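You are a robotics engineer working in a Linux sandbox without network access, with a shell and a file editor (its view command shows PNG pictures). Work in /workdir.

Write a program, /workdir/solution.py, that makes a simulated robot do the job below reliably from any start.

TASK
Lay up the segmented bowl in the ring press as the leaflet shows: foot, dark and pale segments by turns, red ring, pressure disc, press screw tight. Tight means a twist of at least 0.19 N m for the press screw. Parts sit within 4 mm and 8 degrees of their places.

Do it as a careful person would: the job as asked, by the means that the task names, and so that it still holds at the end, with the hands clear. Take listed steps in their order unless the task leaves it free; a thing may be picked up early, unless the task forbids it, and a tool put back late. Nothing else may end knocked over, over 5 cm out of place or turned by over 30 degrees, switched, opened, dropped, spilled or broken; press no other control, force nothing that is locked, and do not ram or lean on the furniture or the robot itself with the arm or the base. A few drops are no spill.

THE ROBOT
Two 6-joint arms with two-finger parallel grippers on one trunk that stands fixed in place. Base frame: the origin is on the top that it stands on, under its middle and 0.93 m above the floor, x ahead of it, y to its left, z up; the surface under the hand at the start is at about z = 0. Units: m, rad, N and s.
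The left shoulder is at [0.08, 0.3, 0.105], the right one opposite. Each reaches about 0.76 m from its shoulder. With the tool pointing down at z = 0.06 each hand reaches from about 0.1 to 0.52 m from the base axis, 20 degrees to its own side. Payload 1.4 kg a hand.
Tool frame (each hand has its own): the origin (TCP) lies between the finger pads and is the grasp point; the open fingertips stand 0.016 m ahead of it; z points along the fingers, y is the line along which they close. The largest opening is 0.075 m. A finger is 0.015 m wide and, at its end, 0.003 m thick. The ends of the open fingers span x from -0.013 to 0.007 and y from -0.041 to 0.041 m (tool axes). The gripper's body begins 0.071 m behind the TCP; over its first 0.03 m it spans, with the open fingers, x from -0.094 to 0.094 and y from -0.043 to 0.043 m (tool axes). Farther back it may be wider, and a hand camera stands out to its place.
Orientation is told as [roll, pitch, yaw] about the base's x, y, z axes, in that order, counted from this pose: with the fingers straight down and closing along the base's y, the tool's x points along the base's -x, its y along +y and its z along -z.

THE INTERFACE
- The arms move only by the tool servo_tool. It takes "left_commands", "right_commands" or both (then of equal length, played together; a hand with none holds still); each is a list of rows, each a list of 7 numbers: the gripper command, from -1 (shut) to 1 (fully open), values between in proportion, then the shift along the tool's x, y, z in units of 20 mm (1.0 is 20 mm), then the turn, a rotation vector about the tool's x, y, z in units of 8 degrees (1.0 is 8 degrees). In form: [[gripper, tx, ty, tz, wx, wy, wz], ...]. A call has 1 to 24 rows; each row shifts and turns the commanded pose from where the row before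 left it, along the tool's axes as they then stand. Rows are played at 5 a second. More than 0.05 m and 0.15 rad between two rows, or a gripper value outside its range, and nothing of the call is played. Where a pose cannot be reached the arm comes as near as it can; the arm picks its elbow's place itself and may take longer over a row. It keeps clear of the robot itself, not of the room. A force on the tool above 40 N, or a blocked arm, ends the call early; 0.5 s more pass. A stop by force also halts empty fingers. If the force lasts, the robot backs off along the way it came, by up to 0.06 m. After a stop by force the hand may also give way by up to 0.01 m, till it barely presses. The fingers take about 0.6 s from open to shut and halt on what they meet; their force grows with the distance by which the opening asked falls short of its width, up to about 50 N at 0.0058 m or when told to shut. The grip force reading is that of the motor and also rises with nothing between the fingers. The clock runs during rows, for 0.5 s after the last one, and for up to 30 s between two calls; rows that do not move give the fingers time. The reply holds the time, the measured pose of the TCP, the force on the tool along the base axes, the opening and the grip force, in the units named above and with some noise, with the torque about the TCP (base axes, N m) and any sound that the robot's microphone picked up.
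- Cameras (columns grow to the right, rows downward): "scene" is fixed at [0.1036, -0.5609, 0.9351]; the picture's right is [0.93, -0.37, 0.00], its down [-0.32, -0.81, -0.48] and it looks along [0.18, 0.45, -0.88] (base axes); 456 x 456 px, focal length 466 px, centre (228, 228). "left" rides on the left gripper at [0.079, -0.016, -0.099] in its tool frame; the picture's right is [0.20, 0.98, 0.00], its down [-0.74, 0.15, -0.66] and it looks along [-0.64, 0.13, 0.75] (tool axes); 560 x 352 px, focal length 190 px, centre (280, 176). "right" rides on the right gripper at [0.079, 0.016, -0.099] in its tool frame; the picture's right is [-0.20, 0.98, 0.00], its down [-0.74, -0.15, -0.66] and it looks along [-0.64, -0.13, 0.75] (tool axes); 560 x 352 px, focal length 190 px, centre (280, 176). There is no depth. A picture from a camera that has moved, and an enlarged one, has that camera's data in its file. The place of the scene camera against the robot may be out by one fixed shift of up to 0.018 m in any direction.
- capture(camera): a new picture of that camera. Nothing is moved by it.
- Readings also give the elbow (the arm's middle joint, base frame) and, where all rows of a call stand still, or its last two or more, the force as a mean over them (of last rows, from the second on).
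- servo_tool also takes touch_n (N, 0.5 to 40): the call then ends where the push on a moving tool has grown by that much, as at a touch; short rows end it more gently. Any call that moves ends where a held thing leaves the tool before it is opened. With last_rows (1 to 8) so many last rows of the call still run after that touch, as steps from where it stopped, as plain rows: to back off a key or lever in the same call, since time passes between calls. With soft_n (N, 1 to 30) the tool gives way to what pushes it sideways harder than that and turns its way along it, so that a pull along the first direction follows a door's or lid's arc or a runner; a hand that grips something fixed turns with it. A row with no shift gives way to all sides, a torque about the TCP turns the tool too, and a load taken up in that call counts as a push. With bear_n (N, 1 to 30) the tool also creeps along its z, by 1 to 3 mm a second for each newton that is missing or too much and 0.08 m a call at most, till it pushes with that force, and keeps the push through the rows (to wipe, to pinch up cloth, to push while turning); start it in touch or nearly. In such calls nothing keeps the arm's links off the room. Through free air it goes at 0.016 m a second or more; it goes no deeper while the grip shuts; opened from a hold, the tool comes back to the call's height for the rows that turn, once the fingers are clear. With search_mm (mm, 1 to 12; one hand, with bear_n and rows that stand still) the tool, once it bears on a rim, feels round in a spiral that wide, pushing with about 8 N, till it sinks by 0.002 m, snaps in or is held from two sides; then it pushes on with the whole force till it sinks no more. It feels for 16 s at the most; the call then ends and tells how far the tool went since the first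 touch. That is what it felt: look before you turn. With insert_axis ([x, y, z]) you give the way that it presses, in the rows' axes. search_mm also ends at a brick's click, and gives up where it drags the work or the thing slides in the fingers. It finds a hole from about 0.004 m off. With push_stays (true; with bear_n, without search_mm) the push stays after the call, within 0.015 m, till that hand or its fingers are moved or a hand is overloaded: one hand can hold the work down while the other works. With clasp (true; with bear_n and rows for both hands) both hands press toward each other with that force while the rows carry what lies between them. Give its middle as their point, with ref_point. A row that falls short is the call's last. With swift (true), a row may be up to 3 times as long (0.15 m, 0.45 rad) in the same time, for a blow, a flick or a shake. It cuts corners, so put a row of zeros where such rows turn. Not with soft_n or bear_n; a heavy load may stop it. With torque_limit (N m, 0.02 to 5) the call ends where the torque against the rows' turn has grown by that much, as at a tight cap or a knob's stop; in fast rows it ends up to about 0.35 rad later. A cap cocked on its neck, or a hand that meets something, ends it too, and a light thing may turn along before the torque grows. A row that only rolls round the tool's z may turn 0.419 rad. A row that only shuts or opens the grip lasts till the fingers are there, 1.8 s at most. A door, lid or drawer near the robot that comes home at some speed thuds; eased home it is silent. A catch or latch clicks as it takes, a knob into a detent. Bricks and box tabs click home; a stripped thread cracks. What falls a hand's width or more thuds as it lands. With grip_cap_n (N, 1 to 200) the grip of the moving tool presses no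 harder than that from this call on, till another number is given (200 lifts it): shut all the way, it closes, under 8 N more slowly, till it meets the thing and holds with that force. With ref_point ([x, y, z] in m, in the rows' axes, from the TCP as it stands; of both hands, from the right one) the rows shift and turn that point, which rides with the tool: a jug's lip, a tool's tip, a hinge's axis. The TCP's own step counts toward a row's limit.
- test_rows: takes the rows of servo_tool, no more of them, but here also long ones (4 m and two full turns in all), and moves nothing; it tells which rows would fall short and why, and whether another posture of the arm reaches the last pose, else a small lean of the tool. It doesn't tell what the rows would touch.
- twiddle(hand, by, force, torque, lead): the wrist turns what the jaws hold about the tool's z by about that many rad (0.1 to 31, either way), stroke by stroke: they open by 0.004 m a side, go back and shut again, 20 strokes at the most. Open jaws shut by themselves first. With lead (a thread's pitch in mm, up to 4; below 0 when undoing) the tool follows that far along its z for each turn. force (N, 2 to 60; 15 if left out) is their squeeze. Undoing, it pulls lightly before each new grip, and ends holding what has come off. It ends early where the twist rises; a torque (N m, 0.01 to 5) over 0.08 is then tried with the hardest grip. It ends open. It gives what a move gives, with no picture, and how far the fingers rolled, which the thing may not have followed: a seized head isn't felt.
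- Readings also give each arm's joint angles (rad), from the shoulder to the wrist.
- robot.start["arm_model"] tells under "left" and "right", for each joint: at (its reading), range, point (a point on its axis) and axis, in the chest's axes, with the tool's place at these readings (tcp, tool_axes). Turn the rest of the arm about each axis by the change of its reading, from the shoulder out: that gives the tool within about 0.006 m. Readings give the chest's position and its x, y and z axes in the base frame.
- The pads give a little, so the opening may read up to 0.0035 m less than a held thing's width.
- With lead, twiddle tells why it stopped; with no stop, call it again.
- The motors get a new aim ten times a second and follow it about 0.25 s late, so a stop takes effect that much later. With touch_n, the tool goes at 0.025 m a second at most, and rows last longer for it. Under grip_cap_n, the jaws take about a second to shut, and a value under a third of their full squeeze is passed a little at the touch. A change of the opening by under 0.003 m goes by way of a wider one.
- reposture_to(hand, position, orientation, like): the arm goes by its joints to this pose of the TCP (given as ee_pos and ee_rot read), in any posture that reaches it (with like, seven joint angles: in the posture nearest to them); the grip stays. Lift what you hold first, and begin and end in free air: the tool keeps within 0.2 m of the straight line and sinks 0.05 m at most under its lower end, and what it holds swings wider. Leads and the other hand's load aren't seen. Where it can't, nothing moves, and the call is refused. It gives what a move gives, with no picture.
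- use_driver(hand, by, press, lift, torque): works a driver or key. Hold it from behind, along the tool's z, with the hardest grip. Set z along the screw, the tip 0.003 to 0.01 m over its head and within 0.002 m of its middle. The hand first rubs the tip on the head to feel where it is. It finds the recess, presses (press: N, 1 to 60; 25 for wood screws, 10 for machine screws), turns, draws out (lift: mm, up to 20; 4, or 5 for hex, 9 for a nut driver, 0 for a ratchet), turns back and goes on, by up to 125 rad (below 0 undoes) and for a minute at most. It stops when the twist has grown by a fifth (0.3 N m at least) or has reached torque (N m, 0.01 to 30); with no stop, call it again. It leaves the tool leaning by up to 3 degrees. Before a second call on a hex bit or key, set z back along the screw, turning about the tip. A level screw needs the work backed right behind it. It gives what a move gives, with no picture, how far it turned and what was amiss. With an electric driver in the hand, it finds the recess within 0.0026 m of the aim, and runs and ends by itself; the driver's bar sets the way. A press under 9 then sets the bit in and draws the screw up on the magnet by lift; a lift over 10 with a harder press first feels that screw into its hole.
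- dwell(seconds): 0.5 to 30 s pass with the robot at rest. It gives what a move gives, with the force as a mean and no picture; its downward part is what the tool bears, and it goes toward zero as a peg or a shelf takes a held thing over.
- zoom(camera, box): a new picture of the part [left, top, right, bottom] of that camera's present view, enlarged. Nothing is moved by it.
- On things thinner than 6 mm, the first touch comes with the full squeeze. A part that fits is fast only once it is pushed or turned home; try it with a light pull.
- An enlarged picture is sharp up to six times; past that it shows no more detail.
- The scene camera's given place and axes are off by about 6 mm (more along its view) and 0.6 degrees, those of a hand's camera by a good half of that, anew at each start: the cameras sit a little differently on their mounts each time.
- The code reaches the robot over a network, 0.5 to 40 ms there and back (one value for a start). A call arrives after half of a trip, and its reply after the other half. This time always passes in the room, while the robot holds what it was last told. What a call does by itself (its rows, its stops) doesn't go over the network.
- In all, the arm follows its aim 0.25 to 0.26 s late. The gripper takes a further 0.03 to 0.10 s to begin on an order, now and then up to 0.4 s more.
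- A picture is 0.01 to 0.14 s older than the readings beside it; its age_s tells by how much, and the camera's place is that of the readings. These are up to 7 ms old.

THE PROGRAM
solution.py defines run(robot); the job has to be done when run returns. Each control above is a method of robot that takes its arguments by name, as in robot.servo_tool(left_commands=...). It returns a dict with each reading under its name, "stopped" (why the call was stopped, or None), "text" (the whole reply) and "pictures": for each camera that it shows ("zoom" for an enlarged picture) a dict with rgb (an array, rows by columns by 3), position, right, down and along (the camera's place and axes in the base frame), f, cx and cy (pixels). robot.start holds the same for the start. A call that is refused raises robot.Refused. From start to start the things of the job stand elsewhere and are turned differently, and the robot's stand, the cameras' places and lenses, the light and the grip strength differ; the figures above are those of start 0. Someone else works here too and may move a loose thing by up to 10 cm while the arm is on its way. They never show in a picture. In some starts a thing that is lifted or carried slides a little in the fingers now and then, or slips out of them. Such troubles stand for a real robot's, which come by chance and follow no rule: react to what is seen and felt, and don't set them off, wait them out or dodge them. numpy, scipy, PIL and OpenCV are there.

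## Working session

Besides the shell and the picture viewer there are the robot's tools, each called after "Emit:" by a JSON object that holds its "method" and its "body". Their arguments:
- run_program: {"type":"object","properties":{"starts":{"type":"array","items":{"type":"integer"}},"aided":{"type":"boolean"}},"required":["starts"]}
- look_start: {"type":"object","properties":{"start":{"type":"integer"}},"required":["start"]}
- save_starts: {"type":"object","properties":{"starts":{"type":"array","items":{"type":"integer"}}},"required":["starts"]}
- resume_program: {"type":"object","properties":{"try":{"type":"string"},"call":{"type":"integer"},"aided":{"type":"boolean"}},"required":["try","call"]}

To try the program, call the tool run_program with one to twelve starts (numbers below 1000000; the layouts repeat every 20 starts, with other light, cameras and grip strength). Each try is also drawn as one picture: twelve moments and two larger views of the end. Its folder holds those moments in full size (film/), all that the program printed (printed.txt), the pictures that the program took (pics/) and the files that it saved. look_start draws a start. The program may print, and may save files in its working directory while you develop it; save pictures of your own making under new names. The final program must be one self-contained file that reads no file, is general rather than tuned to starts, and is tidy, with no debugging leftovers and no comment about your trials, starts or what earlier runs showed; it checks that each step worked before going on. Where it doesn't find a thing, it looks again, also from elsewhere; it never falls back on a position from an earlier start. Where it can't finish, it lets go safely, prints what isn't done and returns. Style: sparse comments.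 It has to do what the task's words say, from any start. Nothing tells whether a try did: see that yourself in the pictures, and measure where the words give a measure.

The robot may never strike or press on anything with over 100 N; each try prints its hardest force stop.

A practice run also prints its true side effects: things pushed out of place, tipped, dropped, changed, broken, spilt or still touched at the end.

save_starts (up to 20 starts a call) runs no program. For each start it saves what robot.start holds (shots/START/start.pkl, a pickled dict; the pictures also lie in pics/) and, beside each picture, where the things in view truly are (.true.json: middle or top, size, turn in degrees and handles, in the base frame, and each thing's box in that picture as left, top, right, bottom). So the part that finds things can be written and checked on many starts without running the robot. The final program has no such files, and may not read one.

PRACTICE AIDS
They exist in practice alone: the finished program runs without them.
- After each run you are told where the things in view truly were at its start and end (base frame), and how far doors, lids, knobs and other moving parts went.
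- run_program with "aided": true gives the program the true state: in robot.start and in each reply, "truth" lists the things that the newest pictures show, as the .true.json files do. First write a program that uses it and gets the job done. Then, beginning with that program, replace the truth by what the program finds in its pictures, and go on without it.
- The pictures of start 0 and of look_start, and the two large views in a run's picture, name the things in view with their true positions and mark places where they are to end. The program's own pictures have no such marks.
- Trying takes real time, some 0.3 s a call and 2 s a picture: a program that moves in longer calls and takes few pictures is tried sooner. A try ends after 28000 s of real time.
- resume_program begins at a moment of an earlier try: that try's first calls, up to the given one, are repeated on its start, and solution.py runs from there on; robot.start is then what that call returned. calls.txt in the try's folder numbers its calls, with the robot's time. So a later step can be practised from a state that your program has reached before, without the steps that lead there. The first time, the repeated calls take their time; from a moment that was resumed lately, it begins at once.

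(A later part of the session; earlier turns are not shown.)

```bash
cd /workdir; ls; ls runs; cat src/a_geom.py; cat src/b_vision.py
```

```text
__pycache__
devarm.py
dv.py
lg.py
mont.py
pics
runs
shots
solution.py
src
start0
t1.py
t2.py
t3.py
t4.py
t5.py
t6.py
t7.py
t8.py
v
002_start1
003_start2
004_start2
005_start0
006_start0
006_start1
006_start3
006_start6
007_start0
007_start1
007_start16
007_start19
007_start3
007_start6
"""Lays up a segmented bowl in the ring press, guided by the hand cameras."""
import itertools
import math

import cv2
import numpy as np
from scipy.spatial import ConvexHull
from scipy.spatial.transform import Rotation

DEG = math.pi / 180
UP = np.array([0.0, 0.0, 1.0])
TOOL_DOWN = np.diag([-1.0, 1.0, -1.0])


# ---------------------------------------------------------------- poses

def rot(vec):
    return cv2.Rodrigues(np.asarray(vec, float))[0]


def rotvec(R):
    return Rotation.from_matrix(R[:3, :3]).as_rotvec()


def pose(pos=(0, 0, 0), R=None):
    T = np.eye(4)
    T[:3, 3] = pos
    if R is not None:
        T[:3, :3] = R
    return T


def turn(x=0.0, y=0.0, z=0.0):
    return pose(R=rot((x, y, z)))


def shift(x=0.0, y=0.0, z=0.0):
    return pose((x, y, z))


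def inv(T):
    return pose(-T[:3, :3].T @ T[:3, 3], T[:3, :3].T)


def apply(T, points):
    return np.asarray(points, float) @ T[:3, :3].T + T[:3, 3]


def unit(v):
    v = np.asarray(v, float)
    return v / (np.linalg.norm(v, axis=-1, keepdims=True) + 1e-12)


def norm(v):
    return float(np.linalg.norm(v))


def wrap(angle, period=2 * math.pi):
    return (angle + period / 2) % period - period / 2


def yaw_of(T):
    return math.atan2(T[1, 0] - T[0, 1], T[0, 0] + T[1, 1])


def tilt_of(T):
    return math.acos(min(1.0, abs(T[2, 2])))


def blend(A, B, s):
    return pose(A[:3, 3] + s * (B[:3, 3] - A[:3, 3]), A[:3, :3] @ rot(s * rotvec(inv(A) @ B)))


# ---------------------------------------------------------------- kinematics

class Chain:
    """Closed-form kinematics of one arm, measured from the robot's arm model.

    Joints: swing, shoulder, elbow, wrist pitch, wrist lean, roll.
    """

    def __init__(self, model, chest):
        keep = [0, 1, 3, 4, 5, 6]
        at = np.array(model["at"])[keep]
        point = np.array(model["point"])[keep] + chest
        axis = np.array(model["axis"])[keep]
        self.low, self.high = np.array(model["range"])[keep].T
        self.side = -np.sign(axis[0, 2])
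        self.base = np.array([point[0, 0], point[0, 1], point[1, 2]])
        self.offset = norm(point[1, :2] - point[0, :2])
        self.upper, self.fore = norm(point[2] - point[1]), norm(point[3] - point[2])
        self.bend = math.asin((point[3, 2] - point[2, 2]) / self.fore) + at[1] + at[2]
        wrist = point[5] + axis[5] * ((point[4] - point[5]) @ axis[5])
        self.neck = norm(wrist - point[3])
        self.tool = np.array(model["tool_axes"]) @ (np.array(model["tcp"]) + chest - wrist)

    def frames(self, q):
        """Tool pose, with a point on and the direction of each joint's axis."""
        Z = rot((0, 0, -self.side * q[0]))
        out, across = Z[:, 0], Z[:, 1]
        shoulder = self.base + self.offset * out
        elbow = shoulder + self.upper * (math.sin(q[1]) * out + math.cos(q[1]) * UP)
        rise = self.bend - q[1] - q[2]
        knuckle = elbow + self.fore * (math.cos(rise) * out + math.sin(rise) * UP)
        P = Z @ rot((0, q[1] + q[2] + q[3] - math.pi, 0))
        wrist = knuckle - self.neck * P[:, 2]
        L = P @ rot((self.side * (q[4] - math.pi / 2), 0, 0))
        R = L @ rot((0, 0, self.side * q[5])) @ TOOL_DOWN
        points = np.array([self.base, shoulder, elbow, knuckle, wrist, wrist])
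        axes = np.array([-self.side * UP, across, across, across, self.side * P[:, 0], self.side * L[:, 2]])
        return pose(wrist + R @ self.tool, R), points, axes

    def forward(self, q):
        return self.frames(q)[0]

    def inverse(self, T):
        """Joint angles for a tool pose (joint limits not applied), or None."""
        wrist = T[:3, 3] - T[:3, :3] @ self.tool - self.base
        swing = math.atan2(wrist[1], wrist[0])
        M = rot((0, 0, -swing)) @ T[:3, :3] @ TOOL_DOWN
        pitch = math.atan2(M[0, 2], M[2, 2])
        lean = -math.asin(max(-1.0, min(1.0, M[1, 2])))
        roll = math.atan2(M[1, 0], M[1, 1])
        r = math.hypot(wrist[0], wrist[1]) - self.offset + self.neck * math.sin(pitch)
        h = wrist[2] + self.neck * math.cos(pitch)
        span = math.hypot(r, h)
        c = (self.upper ** 2 + span ** 2 - self.fore ** 2) / (2 * self.upper * span)
        if abs(c) > 0.995:
            return None
        a = math.atan2(h, r) + math.acos(c)
        rise = math.atan2(h - self.upper * math.sin(a), r - self.upper * math.cos(a))
        shoulder = math.pi / 2 - a
        elbow = self.bend - shoulder - rise
        return np.array([-self.side * swing, shoulder, elbow, pitch + math.pi - shoulder - elbow,
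                         math.pi / 2 + self.side * lean, self.side * roll])

    def margin(self, q):
        """Distance in rad to the nearest joint limit."""
        return -1.0 if q is None else float(min((q - self.low).min(), (self.high - q).min()))
# ---------------------------------------------------------------- pictures

# Colours are (log R/G, log G/B) after white balance. Per material: hue, its
# spread (degrees), and the range of saturation.
MATERIALS = {
    "maple": (64, 7, 0.18, 0.36),
    "walnut": (36, 6, 0.24, 0.38),
    "foot": (43, 5, 0.44, 0.70),
    "red": (22, 6, 0.52, 1.20),
    "hub": (56, 5, 0.28, 0.50),
    "fence": (-139, 14, 0.26, 1.20),
}
MAT_COLOUR = np.array([-0.07, 0.056], np.float32)


def chroma(rgb):
    light = np.log(rgb + np.float32(14))
    return light[..., :2] - light[..., 1:]


def likeness(colour, material):
    hue, spread, low, high = MATERIALS[material]
    c, s = math.cos(hue * DEG), math.sin(hue * DEG)
    along = np.maximum(c * colour[..., 0] + s * colour[..., 1], 1e-3)
    across = (c * colour[..., 1] - s * colour[..., 0]) / (along * spread * DEG + 0.006)
    beyond = np.log(along / np.clip(along, low, high)) / 0.13
    return np.exp(-0.5 * (across ** 2 + beyond ** 2))


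def colour_cast(rgb):
    """The camera's colour cast, told by the green mat; None if too little of it shows."""
    small = cv2.resize(rgb, None, fx=0.25, fy=0.25, interpolation=cv2.INTER_AREA).astype(np.float32)
    colour = chroma(small)[(small[..., 1] > 70) & (small[..., 1] < 190)]
    centre = MAT_COLOUR
    for radius in (0.07, 0.045, 0.03):
        near = colour[np.linalg.norm(colour - centre, axis=1) < radius]
        if len(near) < 200:
            return None
        centre = np.median(near, axis=0)
    return centre - MAT_COLOUR


class View:
    """A picture with the pose of its camera."""

    def __init__(self, picture, camera, cast):
        self.rgb = cv2.GaussianBlur(picture["rgb"].astype(np.float32), (0, 0), 0.7)
        self.size = np.array(self.rgb.shape[1::-1])
        self.f = picture["f"]
        self.centre = np.array([picture["cx"] - 0.5, picture["cy"] - 0.5])
        self.camera = camera
        self.cast = cast
        self.hand = []

    def pixels(self, local):
        return local[..., :2] * (self.f / np.maximum(local[..., 2:], 1e-3)) + self.centre

    def project(self, points):
        return self.pixels(apply(inv(self.camera), points))

    def on_plane(self, pixels, z):
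        flat = (np.asarray(pixels, float) - self.centre) / self.f
        rays = np.concatenate([flat, np.ones_like(flat[..., :1])], axis=-1) @ self.camera[:3, :3].T
        reach = (z - self.camera[2, 3]) / np.minimum(rays[..., 2:], -1e-3)
        return self.camera[:3, 3] + rays * reach

    def inside(self, pixels, border=2):
        return ((pixels > border) & (pixels < self.size - 1 - border)).all(axis=-1)

    def sample(self, pixels):
        pixels = pixels.astype(np.float32)
        return cv2.remap(self.rgb, pixels[..., 0], pixels[..., 1], cv2.INTER_LINEAR,
                         borderMode=cv2.BORDER_REPLICATE)

    def likeness(self, rgb, material):
        colour = chroma(rgb) - self.cast
        if material == "black":
            grey = np.exp(-0.5 * (colour ** 2).sum(axis=-1) / 0.06 ** 2)
            return grey * np.clip((105 - rgb[..., 1]) / 25, 0, 1)
        return likeness(colour, material)


def camera_of(picture):
    axes = np.array([picture["right"], picture["down"], picture["along"]], float).T
    return pose(picture["position"], Rotation.from_matrix(axes).as_matrix())


# ---------------------------------------------------------------- shapes

def ngon(apothem, sides, phase=0.0):
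    angle = phase + (np.arange(sides) + 0.5) * 2 * math.pi / sides
    return apothem / math.cos(math.pi / sides) * np.c_[np.cos(angle), np.sin(angle)]


class Shape:
    """The edges of a thing that show in pictures, and the convex solids that hide what is behind it."""

    def __init__(self, material=None, step=0.002):
        self.material = material
        self.step = step
        self.samples = np.zeros((0, 14))
        self.solids = []
        self.corners = np.zeros((0, 3))

    def edge(self, a, b, face1, face2, smooth=False, tinted=True):
        """An edge between two faces; a smooth one shows only as outline."""
        a, b = np.array(a, float), np.array(b, float)
        count = max(1, round(norm(b - a) / self.step))
        points = a + np.outer((np.arange(count) + 0.5) / count, b - a)
        rest = np.r_[unit(b - a), unit(face1), unit(face2), smooth, tinted]
        self.samples = np.vstack([self.samples, np.c_[points, np.tile(rest, (count, 1))]])

    def loop(self, outline, z, facing=1, outward=1, tinted=True):
        for a, b in zip(outline, np.roll(outline, -1, axis=0)):
            side = outward * np.array([b[1] - a[1], a[0] - b[0], 0])
            self.edge((*a, z), (*b, z), side, facing * UP, tinted=tinted)

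    def solid(self, corners):
        planes = np.unique(ConvexHull(corners).equations.round(6), axis=0)
        self.solids.append(planes)
        self.corners = np.vstack([self.corners, corners])

    def prism(self, outline, z0, z1, smooth=False, top=True, bottom=True, walls=True, tinted=True):
        if top:
            self.loop(outline, z1, 1, tinted=tinted)
        if bottom:
            self.loop(outline, z0, -1, tinted=tinted)
        along = np.roll(outline, -1, axis=0) - outline
        faces = np.c_[along[:, 1], -along[:, 0], 0 * along[:, 0]]
        if walls:
            for i, p in enumerate(outline):
                self.edge((*p, z0), (*p, z1), faces[i - 1], faces[i], smooth, tinted)
        coarse = outline[::max(1, len(outline) // 12)]
        self.solid(np.array([(*p, z) for p in coarse for z in (z0, z1)]))
        return self

    def hides(self, eye, points, grow):
        """Which of the points (in the shape's frame) are hidden from the eye."""
        hidden = np.zeros(len(points), bool)
        for planes in self.solids:
            at_eye = planes[:, :3] @ eye + planes[:, 3] - grow
            at_point = points @ planes[:, :3].T + planes[:, 3] - grow
            cross = at_eye / (at_eye - at_point + 1e-12)
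            enter = np.where(at_eye > 0, np.where(at_point > 0, 2, cross), 0).max(axis=1)
            leave = np.where((at_eye <= 0) & (at_point > 0), cross, 1).min(axis=1)
            hidden |= enter < leave
        return hidden


def hidden_by(view, points, others, grow=0.0007):
    """Which points are hidden by the hand or by other (shape, pose) pairs."""
    hidden = np.zeros(len(points), bool)
    for shape, T in [*view.hand, *others]:
        back = inv(T)
        hidden |= shape.hides(apply(back, view.camera[:3, 3]), apply(back, points), grow)
    return hidden


class Edges:
    """The edges found in a picture near those that a shape at a given pose would show."""

    def __init__(self, view, shape, T, others, reach):
        eye = apply(inv(T), view.camera[:3, 3])
        rows = shape.samples
        sight = unit(eye - rows[:, :3])
        facing = np.c_[(sight * rows[:, 6:9]).sum(1), (sight * rows[:, 9:12]).sum(1)]
        outline = (facing > 0).sum(1) == 1
        crease = (facing > 0.13).all(1) & (rows[:, 12] == 0)
        to_camera = inv(view.camera) @ T
        local = apply(to_camera, rows[:, :3])
        keep = (outline | crease) & view.inside(view.pixels(local), 4) & (local[:, 2] > 0.02)
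        keep[keep] = ~hidden_by(view, apply(T, rows[keep, :3]), others)
        if len(shape.solids) > 1:
            keep[keep] = ~shape.hides(eye, rows[keep, :3], -0.0004)
        rows, local, outline = rows[keep], local[keep], outline[keep]
        self.count = len(rows)
        if self.count < 8:
            self.count = 0
            return
        self.points, self.outline, self.reach = rows[:, :3], outline, reach
        self.pixels = view.pixels(local)
        R = to_camera[:3, :3]
        tangent = unit(view.pixels(local + 1e-4 * rows[:, 3:6] @ R.T) - self.pixels)
        outward = view.pixels(local + 1e-4 * (rows[:, 6:9] + rows[:, 9:12]) @ R.T) - self.pixels
        normal = tangent[:, ::-1] * (1, -1)
        self.normal = normal * np.where((normal * outward).sum(1) < 0, -1, 1)[:, None]
        pull = np.c_[self.normal, -(self.normal * local[:, :2]).sum(1) / local[:, 2]] * view.f / local[:, 2:]
        pull = pull @ R
        self.slope = np.c_[pull, np.cross(self.points, pull)]

        steps = np.arange(-reach - 3, reach + 4)
        line = self.pixels[:, None] + steps[None, :, None] * self.normal[:, None]
        profile = sum(view.sample(line + k * tangent[:, None]) for k in (-1.5, 0, 1.5)) / 3
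        contrast = np.linalg.norm(profile[:, 2:] - profile[:, :-2], axis=2)
        before, here, after = contrast[:, 1:-3], contrast[:, 2:-2], contrast[:, 3:-1]
        relative = here / (profile[:, 3:-3].mean(2) + 40)
        self.weight = np.where((here > before) & (here >= after), relative ** 2 / (relative ** 2 + 0.07 ** 2), 0)
        self.offset = steps[3:-3] + np.clip(0.5 * (after - before) / (2 * here - before - after + 1e-6), -0.5, 0.5)
        if shape.material:
            like = view.likeness(profile, shape.material) ** 0.3
            inner, outer = np.maximum(like[:, :-6], like[:, 1:-5]), like[:, 6:]
            fits = np.where(outline[:, None], inner * (1 - 0.35 * outer), 0.7 * np.minimum(inner, outer))
            self.weight = self.weight * np.where(rows[:, 13:] > 0, 0.12 + 0.88 * fits, 0.8)

    def support(self, shifts, width):
        """Each sample's best evidence near the given shift, and where that lies."""
        near = self.weight * np.exp(-0.5 * ((self.offset - shifts[:, None]) / width) ** 2)
        best = near.argmax(axis=1)
        index = np.arange(self.count)
        return near[index, best], self.offset[index, best]

    def search(self, mean, root, tries=1500):
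        """The pose change, drawn from the prior, that puts most samples on edges."""
        table = cv2.GaussianBlur(cv2.dilate(self.weight.astype(np.float32), np.ones((1, 3))), (5, 1), 1.0)
        table = np.pad(table, ((0, 0), (1, 1)))
        some = np.arange(0, self.count, max(1, self.count // 90))
        gain = (self.slope[some] @ root).astype(np.float32)
        start = (self.slope[some] @ mean + self.reach + 1.5).astype(np.float32)
        rng = np.random.default_rng(0)
        draws = rng.standard_normal((tries, 6), np.float32)
        draws[0] = 0
        for spread in (0.4, 0.15, None):
            cell = np.clip(draws @ gain.T + start, 0, table.shape[1] - 1).astype(int)
            score = table[some, cell].mean(axis=1) - 0.002 * (draws ** 2).sum(axis=1)
            best = draws[np.argsort(-score)[:12]]
            if spread:
                draws = np.repeat(best, tries // 24, axis=0)
                draws = np.vstack([best, draws + spread * rng.standard_normal(draws.shape, np.float32)])
        return mean + root @ best[0]


def twist_of(T):
    return np.r_[T[:3, 3], rotvec(T)]


def from_twist(twist):
    return pose(twist[:3], rot(twist[3:]))


def spread(shifts, turns, axes=np.eye(3)):
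    """Root of a pose covariance: deviations along (mm) and about (degrees) the given axes."""
    root = np.zeros((6, 6))
    root[:3, :3] = axes * (np.ones(3) * shifts * 1e-3)
    root[3:, 3:] = axes * (np.ones(3) * turns * DEG)
    return root


class Fit:
    """Pose of a shape in a picture, from a guess with a spread (in the shape's frame).

    `score` is the mean evidence of the edge samples, `cover` the share of them that lie on an edge.
    """

    def __init__(self, view, shape, guess, root, others=(), reaches=(12, 5, 3), start=None):
        self.T = guess if start is None else start
        self.score = self.cover = 0.0
        self.count = 0
        self.covariance = root @ root.T
        prior = np.linalg.inv(self.covariance)
        for stage, reach in enumerate(reaches):
            edges = Edges(view, shape, self.T, others, reach)
            if not edges.count:
                self.score = self.cover = self.count = 0
                return
            home = twist_of(inv(self.T) @ guess)
            step = np.zeros(6)
            if reach > 6:
                step = edges.search(home if stage == 0 and start is None else step, root / (1 + 2 * stage))
            gain = min(1.0, 120 / edges.count) * 2.0
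            for width in (2.0, 1.4, 1.0, 0.8) if reach > 3 else (1.0, 0.8, 0.7):
                weight, target = edges.support(edges.slope @ step, width)
                weighted = edges.slope.T * (weight * gain)
                information = weighted @ edges.slope + prior
                step = np.linalg.solve(information, weighted @ target + prior @ home)
            self.T = self.T @ from_twist(step)
        weight, _ = edges.support(edges.slope @ step, 0.9)
        self.score, self.cover, self.count = float(weight.mean()), float((weight > 0.15).mean()), edges.count
        self.covariance = np.linalg.inv(information)
```

```bash
cd /workdir; cat dv.py devarm.py solution.py; cat t5.py t6.py t7.py t8.py
```

```text
import glob,pickle,time,json
from mont import mont
exec(open('/workdir/src/a_geom.py').read())
for _f in sorted(glob.glob('/workdir/src/[b-y]*.py')): exec(compile(open(_f).read(),_f,'exec'))
np.set_printoptions(precision=2,suppress=True,linewidth=170)
def load(r): return pickle.load(open(f'/workdir/runs/{r}/log.pkl','rb'))
def show(ims,cols=3,scale=1,out='/workdir/v/a.png'): mont([np.ascontiguousarray(i[...,::-1]) for i in ims],out,cols,scale)
def draw(view,items,k=2,others=(),im=None,col=(0,255,0),text=None):
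    if im is None: im=cv2.resize(np.clip(view.rgb,0,255).astype(np.uint8),None,fx=k,fy=k,interpolation=cv2.INTER_CUBIC)
    for sh,T in items:
        e=Edges(view,sh,T,others,3)
        if not e.count: continue
        w,_=e.support(np.zeros(e.count),0.9)
        for p,ww in zip(e.pixels,w):
            cv2.circle(im,tuple(np.round(((p+0.5)*k-0.5)*16).astype(int)),14,col if ww>0.15 else (255,0,255),-1,cv2.LINE_AA,4)
    if text: cv2.putText(im,text,(4,im.shape[0]-8),0,0.5,(255,255,0),1,cv2.LINE_AA)
    return im
def mmdeg(T): t=twist_of(T); return np.r_[t[:3]*1000,t[3:]/DEG]
from scipy.spatial import cKDTree
def bundle(make,p,obs,sig,iters=6,verbose=True):
    """obs: list of dict(view,T,root,T0,others). sig: prior sd per param (m)"""
    keys=[k for k in p if sig.get(k,0.003)>0]; p0=dict(p)
    for it in range(iters):
        sh=make(p); tree=cKDTree(sh.samples[:,:3]+1e-5*sh.samples[:,6:9])
        D=[]
        for k in keys:
            s2=make({**p,k:p[k]+1e-7}); D.append((s2.samples[:,:3]-sh.samples[:,:3])/1e-7)
        D=np.array(D)
        H=np.diag([1/sig.get(k,0.003)**2 for k in keys]); g=H@np.array([p0[k]-p[k] for k in keys]); sc=[]
        for o in obs:
            f=Fit(o['view'],sh,o.get('T0',o['T']),o['root'],o.get('others',()),reaches=(5,3),start=o['T']); o['T']=f.T; o['fit']=f; sc.append(f.score)
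            if f.cover<0.4: continue
            e=Edges(o['view'],sh,f.T,o.get('others',()),5)
            idx=tree.query(e.points)[1]
            Jp=np.einsum('kni,ni->nk',D[:,idx],e.slope[:,:3])
            w,t=e.support(np.zeros(e.count),max(1.0,3-it*0.6)); w=w*2
            A=e.slope.T*w@e.slope+np.linalg.inv(o['root']@o['root'].T); B=e.slope.T*w@Jp
            H+=Jp.T*w@Jp-B.T@np.linalg.solve(A,B); g+=Jp.T*w@t-B.T@np.linalg.solve(A,e.slope.T*w@t+np.linalg.inv(o['root']@o['root'].T)@twist_of(inv(f.T)@o.get('T0',f.T)))
        dp=np.linalg.solve(H,g); p={**p,**{k:p[k]+d for k,d in zip(keys,dp)}}
    sd=np.sqrt(np.diag(np.linalg.inv(H)))
    if verbose: print('score %.3f'%np.mean(sc),' '.join('%s=%.2f(%.2f)'%(k,p[k]*1e3,s*1e3) for k,s in zip(keys,sd)))
    return p
import sys,pickle,time; sys.path.insert(0,'/workdir/src')
from a_geom import *
class DArm:
    def __init__(s,robot,h,log):
        s.r=robot; s.h=h; s.c=Chain(robot.start['arm_model'][h],np.array(robot.start['chest position'])); s.grip=1.0; s.log=log; s.read(robot.start); s.cmd=s.T.copy()
    def read(s,r):
        h=s.h; s.last=r
        s.T=pose(r[h+'_ee_pos'],Rotation.from_euler('xyz',r[h+'_ee_rot']).as_matrix()@TOOL_DOWN)
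        s.q=np.array(r[h+'_joint angles'])[[0,1,3,4,5,6]]; s.gap=r[h+'_finger_gap']
    def rows(s,Ts):
        out=[]
        for A,B in zip(Ts,Ts[1:]):
            D=inv(A)@B; out.append([s.grip,*(D[:3,3]/0.02),*(rotvec(D)/(8*DEG))])
        return out
    def play(s,rows,**k):
        for i in range(0,len(rows),24):
            r=s.r.servo_tool(**{s.h+'_commands':[[float(x) for x in w] for w in rows[i:i+24]]},**k); s.read(r)
            if r['stopped']: print('stopped',r['stopped'])
        return r
    def go(s,T,step=0.08,ang=0.3,joint=True,**k):
        q0=s.c.inverse(s.T); q1=s.c.inverse(T)
        if s.c.margin(q1)<0: print('unreachable',T[:3,3],q1); return None
        for n in range(1,60):
            Ts=[s.c.forward(q0+(q1-q0)*i/n) if joint else blend(s.T,T,i/n) for i in range(n+1)]
            R=np.array(s.rows(Ts))
            if np.linalg.norm(R[:,1:4],axis=1).max()*0.02<=step and np.linalg.norm(R[:,4:],axis=1).max()*8*DEG<=ang: break
        if step>0.05 or ang>0.15: k['swift']=True
        return s.play(R.tolist(),**k)
    def setgrip(s,gap,**k):
        s.grip=gap/0.0375-1; return s.play([[s.grip,0,0,0,0,0,0]],**k)
    def snap(s,tag,box=None):
        r=s.r.zoom(camera=s.h,box=box) if box else s.r.capture(camera=s.h)
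        p=list(r['pictures'].values())[0]
        s.log.append(dict(tag=tag,hand=s.h,pic=p,T=s.T.copy(),q=s.q.copy(),gap=s.gap)); return p
def down(x,y,z,yaw=0,lean=0,leandir=0):
    return pose([x,y,z],rot(np.array([math.sin(leandir),-math.cos(leandir),0])*lean*DEG)@rot([0,0,yaw*DEG])@TOOL_DOWN)
import sys; sys.path.insert(0,'/workdir')
from devarm import *
import os
def run(robot):
    st=int(os.getcwd().split('start')[-1])
    py={0:0,1:0,2:0.1,3:-0.1,5:-0.2,6:-0.2,14:-0.1,16:0,19:0.1,4:0}[st%20]-0.01
    log=[]; t0=time.time()
    A={h:DArm(robot,h,log) for h in ('left','right')}
    moves=[]
    for a in A.values():
        def play(rows,a=a,orig=a.play,**k):
            r=orig(rows,**k)
            for w in rows: a.cmd=a.cmd@pose(np.array(w[1:4])*0.02,rot(np.array(w[4:])*8*DEG))
            moves.append(dict(h=a.h,cmd=a.cmd.copy(),T=a.T.copy(),F=r[a.h+'_ft_force'],n=len(log)))
            return r
        a.play=play
    for h,a in A.items():
        sg=1 if h=='left' else -1
        T=a.T.copy(); T[2,3]+=0.05; T[:3,:3]=rot([0,-12*DEG,0])@T[:3,:3]
        a.go(T,0.04,0.14,joint=False)
        a.go(down(0.25,0.45*sg,0.2,35*sg,15,0.6*sg))
    a=A['left']
    S=np.array([0.5,py+0.21,0.05])
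    for yaw,back,z in ((0,0.03,0.2),(50,0.0,0.2),(-70,0.0,0.2)):
        az=math.atan2(S[1]-0.3,S[0]-0.06); 
        T=down(S[0]-(0.06+back)*math.cos(az),S[1]-(0.06+back)*math.sin(az),z,yaw+az/DEG,22,az)
        if a.go(T) is None: continue
        p=a.snap('screw'); d=S-p['position']; z=d@p['along']; u,v=p['cx']+p['f']*(d@p['right'])/z, p['cy']+p['f']*(d@p['down'])/z
        u=np.clip(u,140,420); v=np.clip(v,88,264)
        a.snap('screwz',[int(u-140),int(v-88),int(u+140),int(v+88)])
    a.go(down(0.25,0.45,0.2,35,15,0.6))
    p=robot.start['pictures']['scene']
    for P,w in (([0.36,py,0.04],0.12),([0.49,py+0.21,0.05],0.11),([0.49,py-0.21,0.03],0.09)):
        d=np.array(P)-p['position']; z=d@p['along']; u,v=p['cx']+p['f']*(d@p['right'])/z, p['cy']+p['f']*(d@p['down'])/z; k=w*p['f']/z
        log.append(dict(tag='scenez',pic=robot.zoom(camera='scene',box=[max(0,int(u-k)),max(0,int(v-k)),int(u+k),int(v+k)])['pictures']['zoom']))
    h='left' if py>-0.05 else 'right'; a=A[h]; sg=1 if h=='left' else -1
    rng=np.random.default_rng(st)
    az=math.atan2(py-0.3*sg,0.3)
    for yaw in (0,90*sg):
        T0=down(0.36-0.03*math.cos(az),py-0.03*math.sin(az),0.11,yaw+az/DEG,10,az)
        a.go(T0@shift(z=-0.03)); a.go(T0); a.snap('m',[93,0,467,235])
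        for i in range(24):
            k=rng.choice([0.3,1,1,3])
            T=a.T@pose(rng.normal(size=3)*0.001*k,rot(rng.normal(size=3)*0.4*DEG*k))
            T=blend(T,T0,0.15)
            a.go(T,0.05,0.15); moves[-1]['want']=T; a.snap('m',[93,0,467,235])
    pickle.dump(dict(log=log,start=robot.start,moves=moves),open('log.pkl','wb'))
from dv import *
import collections
def segment(inner,outer,h=0.025,gap=0.0,material=None):
    k=math.tan(22.5*DEG); m=(inner+outer)/2
    o=np.array([(-(inner*k-gap),inner-m),((inner*k-gap),inner-m),(outer*k-gap,outer-m),(-(outer*k-gap),outer-m)])
    return Shape(material).prism(o,-h/2,h/2)
SH={'walnut':segment(.029,.062,material='walnut'),'maple':segment(.029,.062,material='maple'),'red':segment(.042,.074,material='red')}
PX=collections.defaultdict(list); ims=[]; out=[]
t0=time.time(); n=0
for s in range(20):
    d=pickle.load(open(f'shots/{s}/start.pkl','rb'))
    for c in ('left','right'):
        p=d['pictures'][c]; cast=colour_cast(p['rgb'])
        if cast is None: print('nocast',s,c); continue
        v=View(p,camera_of(p),cast)
        for t in json.load(open(f'shots/{s}/pics/000_{c}.true.json'))['things']:
            m=t['name'].split()[0]
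            if 'box' not in t or m not in SH or t['tilt']: continue
            l,tp,r,bt=t['box']
            if tp<3 or bt>140: continue
            best=None
            for fl in (0,180):
                T=pose(t['centre'],rot([0,0,(t['yaw']+fl)*DEG]))
                uv=v.project(apply(T,SH[m].corners)); cur=(uv.min(0)+uv.max(0))/2
                T[:3,3]+=v.on_plane([(l+r)/2,(tp+bt)/2],.025)-v.on_plane(cur,.025)
                f=Fit(v,SH[m],T,spread(3,4)); n+=1
                if best is None or f.score>best.score: best=f; bfl=fl
            out.append((m,bfl,best.score,best.cover))
            if best.cover>0.6:
                mask=np.zeros(p['rgb'].shape[:2],np.uint8); cv2.fillConvexPoly(mask,cv2.convexHull(v.project(apply(best.T,SH[m].corners)).round().astype(np.int32)),1)
                mask=cv2.erode(mask,np.ones((5,5)))
                g=np.exp(np.array([cast[0],0,-cast[1]]))
                PX[m].append((v.rgb[mask>0]/g)[::5])
            if len(ims)<32 and (n//2)%3==0:
                im=draw(v,[(SH[m],best.T)],2); u,w=int(l+r),int(tp+bt); im=np.pad(im,((100,100),(100,100),(0,0)))[w:w+200,u:u+200].copy(); cv2.putText(im,'%.2f %.2f %d'%(best.score,best.cover,bfl),(3,195),0,.45,(255,255,0)); ims.append(im)
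print((time.time()-t0)/n,n)
for m in SH:
    print(m,collections.Counter(o[1] for o in out if o[0]==m),np.percentile([o[2:] for o in out if o[0]==m],[0,10,50,100],axis=0).T)
    X=np.vstack(PX[m])
    for off in (4,14,25):
        L=np.log(X+off); a=L[:,0]-L[:,1]; b=L[:,1]-L[:,2]
        print('  ',off,'sat',np.percentile(np.hypot(a,b),[.5,5,50,95,99.5]),'hue',np.percentile(np.arctan2(b,a)/DEG,[.5,5,50,95,99.5]))
show(ims,8,1)
from dv import *
def press(p):
    s=Shape('fence',0.003)
    s.prism(ngon(p['R']*math.cos(math.pi/32),32,p['ph']*100),p['zb'],0,bottom=False,walls=False,tinted=False)
    oi,oc,oo=ngon(p['ai'],8),ngon(p['ac'],8),ngon(p['ao'],8)
    s.loop(oo,p['h']); 
    for i in range(8):
        n=np.r_[unit(oo[i]+oo[i-1]),0]
        s.edge((*oo[i-1],0),(*oo[i],0),n,-UP)
        s.edge((*oi[i-1],0),(*oi[i],0),-n,-UP)
        s.edge((*oi[i-1],p['hc']),(*oi[i],p['hc']),-n,UP-n)
        s.edge((*oc[i-1],p['h']),(*oc[i],p['h']),UP,UP-n)
        s.solid(np.array([(*o[j],z) for j in (i-1,i) for o,z in ((oi,0),(oi,p['hc']),(oc,p['h']),(oo,p['h']),(oo,0))]))
        c=unit(oo[i])*p['pr']
        s.prism(ngon(p['pd'],16)+c,0,0.027,smooth=True,bottom=False,top=False,tinted=False)
        s.prism(ngon(p['pd']-0.0005,16)+c,0.027,p['ph2'],bottom=False,walls=False,tinted=False)
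    s.prism(ngon(p['bo'],16),0,p['bh'],smooth=True,tinted=False)
    s.loop(ngon(p['bi'],16),p['bh'],outward=-1,tinted=False)
    return s
p=dict(R=.092,ph=0.000982,zb=-.018,ai=.0635,ac=.065,ao=.0695,h=.006,hc=.0045,pr=.079,pd=.004,ph2=.030,bo=.009,bh=.005,bi=.0052)
if __name__=='__main__':
  sh=press(p); obs=[]
  for s in (0,1,3,6):
    L=load('006_start%d'%s)['log']; first=True
    for e in L:
        if e['tag'] in('press','pressz') or (e['tag']=='scenez' and first):
            if e['tag']=='scenez': first=False
            cast=colour_cast(e['pic']['rgb']); v=View(e['pic'],camera_of(e['pic']),np.zeros(2) if cast is None else cast)
            blue=np.argwhere(v.likeness(v.rgb,'fence')>0.5)[:,::-1]
            P=v.on_plane(blue,0.045)[:,:2]; P=P[np.linalg.norm(P-[0.35,{0:0,1:0,3:-.1,6:-.2}[s]],axis=1)<0.12]
            c=np.linalg.lstsq(np.c_[2*P,np.ones(len(P))],(P**2).sum(1),rcond=None)[0][:2]
            if e['tag']!='scenez':
                hand=Shape()
                for sg in(1,-1): hand.solid(np.array([(.008,0,.017),(-.01,0,.017),(.008,.004,.017),(-.01,.004,.017),(.02,0,-.06),(-.06,0,-.06),(.02,.04,-.05),(-.06,.04,-.05)])*[1,sg,1]+[0,sg*0.0375,0])
                v.hand=[(hand,e['T'])]
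            f=max((Fit(v,sh,pose([*c,0.042],rot([0,0,y*DEG])),spread(3,2),reaches=(16,8,3)) for y in (-10,0,10)),key=lambda f:f.score)
            f=Fit(v,sh,f.T,spread(5,5))
            obs.append(dict(view=v,T=f.T,root=spread(10,10),e=e,s=s))
  p=bundle(press,p,obs,dict(R=0,zb=0,ph=0.0005),8); p=bundle(press,p,obs,dict(R=0,zb=0,ph=0.0005),5)
  sh=press(p)
  for o in obs:
    if o['e']['tag']!='pressz' and o['s'] in (0,1): print(o['s'],o['e'].get('hand','scene'),mmdeg(o['T']),'%.2f'%o['fit'].score, o['e'].get('q'))
  pickle.dump((p,[dict(T=o['T'],e={k:v for k,v in o['e'].items() if k!='pic'},s=o['s'],score=o['fit'].score,cam=o['view'].camera) for o in obs]),open('v/press.pkl','wb'))
  show([draw(o['view'],[(sh,o['T'])],2)[:704] for o in (obs[0],obs[4])],2,0.9)
from dv import *
from scipy.optimize import least_squares
p,obs=pickle.load(open('v/press.pkl','rb'))
for s in (0,1,3,6):
  st=load('006_start%d'%s)['start']
  for h in ('left','right'):
    O=[o for o in obs if o['s']==s and o['e'].get('hand')==h and o['e']['tag']=='pressz']
    O1=[o for o in obs if o['s']==s and o['e'].get('hand')==h and o['e']['tag']=='press']
    if len(O)<8: continue
    if s==0 and h=='left':
        D=np.array([mmdeg(inv(a['T'])@b['T']) for a,b in zip(O,O1)]); print('zoom vs full',D.mean(0),D.std(0))
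    c=Chain(st['arm_model'][h],np.array(st['chest position']))
    P=pose([0.36,-0.01+{0:0,1:0,3:-.1,6:-.2}[s],0.042])
    Q=np.array([c.inverse(o['e']['T']) for o in O]); dirs=np.sign(np.diff(np.vstack([Q[0]+[-.5,0,0,0,0,0],Q]),axis=0))
    for name,sg in (('off',[2,0,0,0]),('off+base',[2,1,0,0]),('+backlash',[2,1,1,0]),('+gain',[2,1,0,2])):
        def res(x,pr=True):
            r=[]
            for o,q,d in zip(O,Q,dirs):
                X=inv(o['e']['T'])@o['cam']
                T=pose(c.base)@from_twist(x[12:18]*np.r_[[.003]*3,[.5*DEG]*3]*sg[1])@pose(-c.base)@c.forward(q+x[:6]*DEG*sg[0]+x[18:24]*d*DEG*sg[2]*.5+x[24:30]*(q-Q.mean(0))*0.01*sg[3])@from_twist(x[6:12]*np.r_[[.002]*3,[.3*DEG]*3])@X
                r.append(mmdeg(inv(P)@T@inv(o['cam'])@o['T']))
            r=np.array(r)
            return np.r_[(r/[.5,.5,.5,.2,.2,.2]).ravel(),x] if pr else r
        x=least_squares(res,np.zeros(30)).x
        print(s,h,name.ljust(10),res(x,False).std(0),'q',x[:6]*sg[0],'cam',x[6:9]*2, x[18:24]*.5 if sg[2] else x[24:]*sg[3] if sg[3] else '')
from dv import *
def fingers(p,gap=0.075):
    s=Shape('black',0.0015)
    for sg in (1,-1):
        P=lambda x,y,z:(x,sg*(gap/2+y),z)
        Y=np.array([0,sg,0.]); X=np.array([1.,0,0])
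        A,B,E=P(p['ax'],0,p['az']),P(p['bx'],0,p['bz']),P(p['ex'],0,-0.03)
        F,K,S=P(p['ax'],p['fy'],p['az']),P(p['kx'],p['ky'],p['kz']),P(p['sx'],p['sy'],-0.04)
        s.step=0.0015
        s.edge(A,B,-Y,UP); s.edge(B,E,-Y,(-.8,0,.6)); s.edge(F,K,X,Y+.3*UP); s.edge(K,S,X,Y+.8*UP-X*0.3)
        s.step=0.0005
        s.edge(A,F,X,UP)
    return s
p=dict(ax=.006,az=.016,bx=-.007,bz=.016,ex=-.04,fy=.003,kx=.008,ky=.009,kz=-.008,sx=.011,sy=.028)
obs=[]
sh=fingers(p)
for s in range(20):
    d=pickle.load(open(f'shots/{s}/start.pkl','rb'))
    for h in ('left','right'):
        pic=d['pictures'][h]; cast=colour_cast(pic['rgb']); v=View(pic,camera_of(pic),np.zeros(2) if cast is None else cast)
        T=pose(d[h+'_ee_pos'],Rotation.from_euler('xyz',d[h+'_ee_rot']).as_matrix()@TOOL_DOWN)
        f=Fit(v,sh,T,spread(2.5,.3))
        obs.append(dict(view=v,T=f.T,T0=T,root=spread(2.5,.3),s=s,h=h))
for k in range(3):
    p=bundle(fingers,p,obs,{},6)
    for o in obs: o['T']=Fit(o['view'],fingers(p),o['T0'],o['root']).T
D=np.array([mmdeg(inv(o['T0'])@o['T']) for o in obs]); print(D.mean(0),D.std(0),np.abs(D).max(0)); print(np.array([o['fit'].score for o in obs]))
sh=fingers(p)
show([draw(o['view'],[(sh,o['T'])],3)[380:830,420:1260] for o in obs[:4]],2,1)
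for s in (0,1,3,6):
  L=load('006_start%d'%s)['log']
  for h in ('left','right'):
    R=[]
    for e in L:
        if e.get('hand')==h and e['tag'] in('f75','survey','pressz'):
            v=View(e['pic'],camera_of(e['pic']),np.zeros(2)); f=Fit(v,sh,e['T'],spread(2.5,.3)); R.append(np.r_[mmdeg(inv(e['T'])@f.T)[:3],f.score])
    R=np.array(R); print(s,h,np.median(R,0),R.std(0))
```

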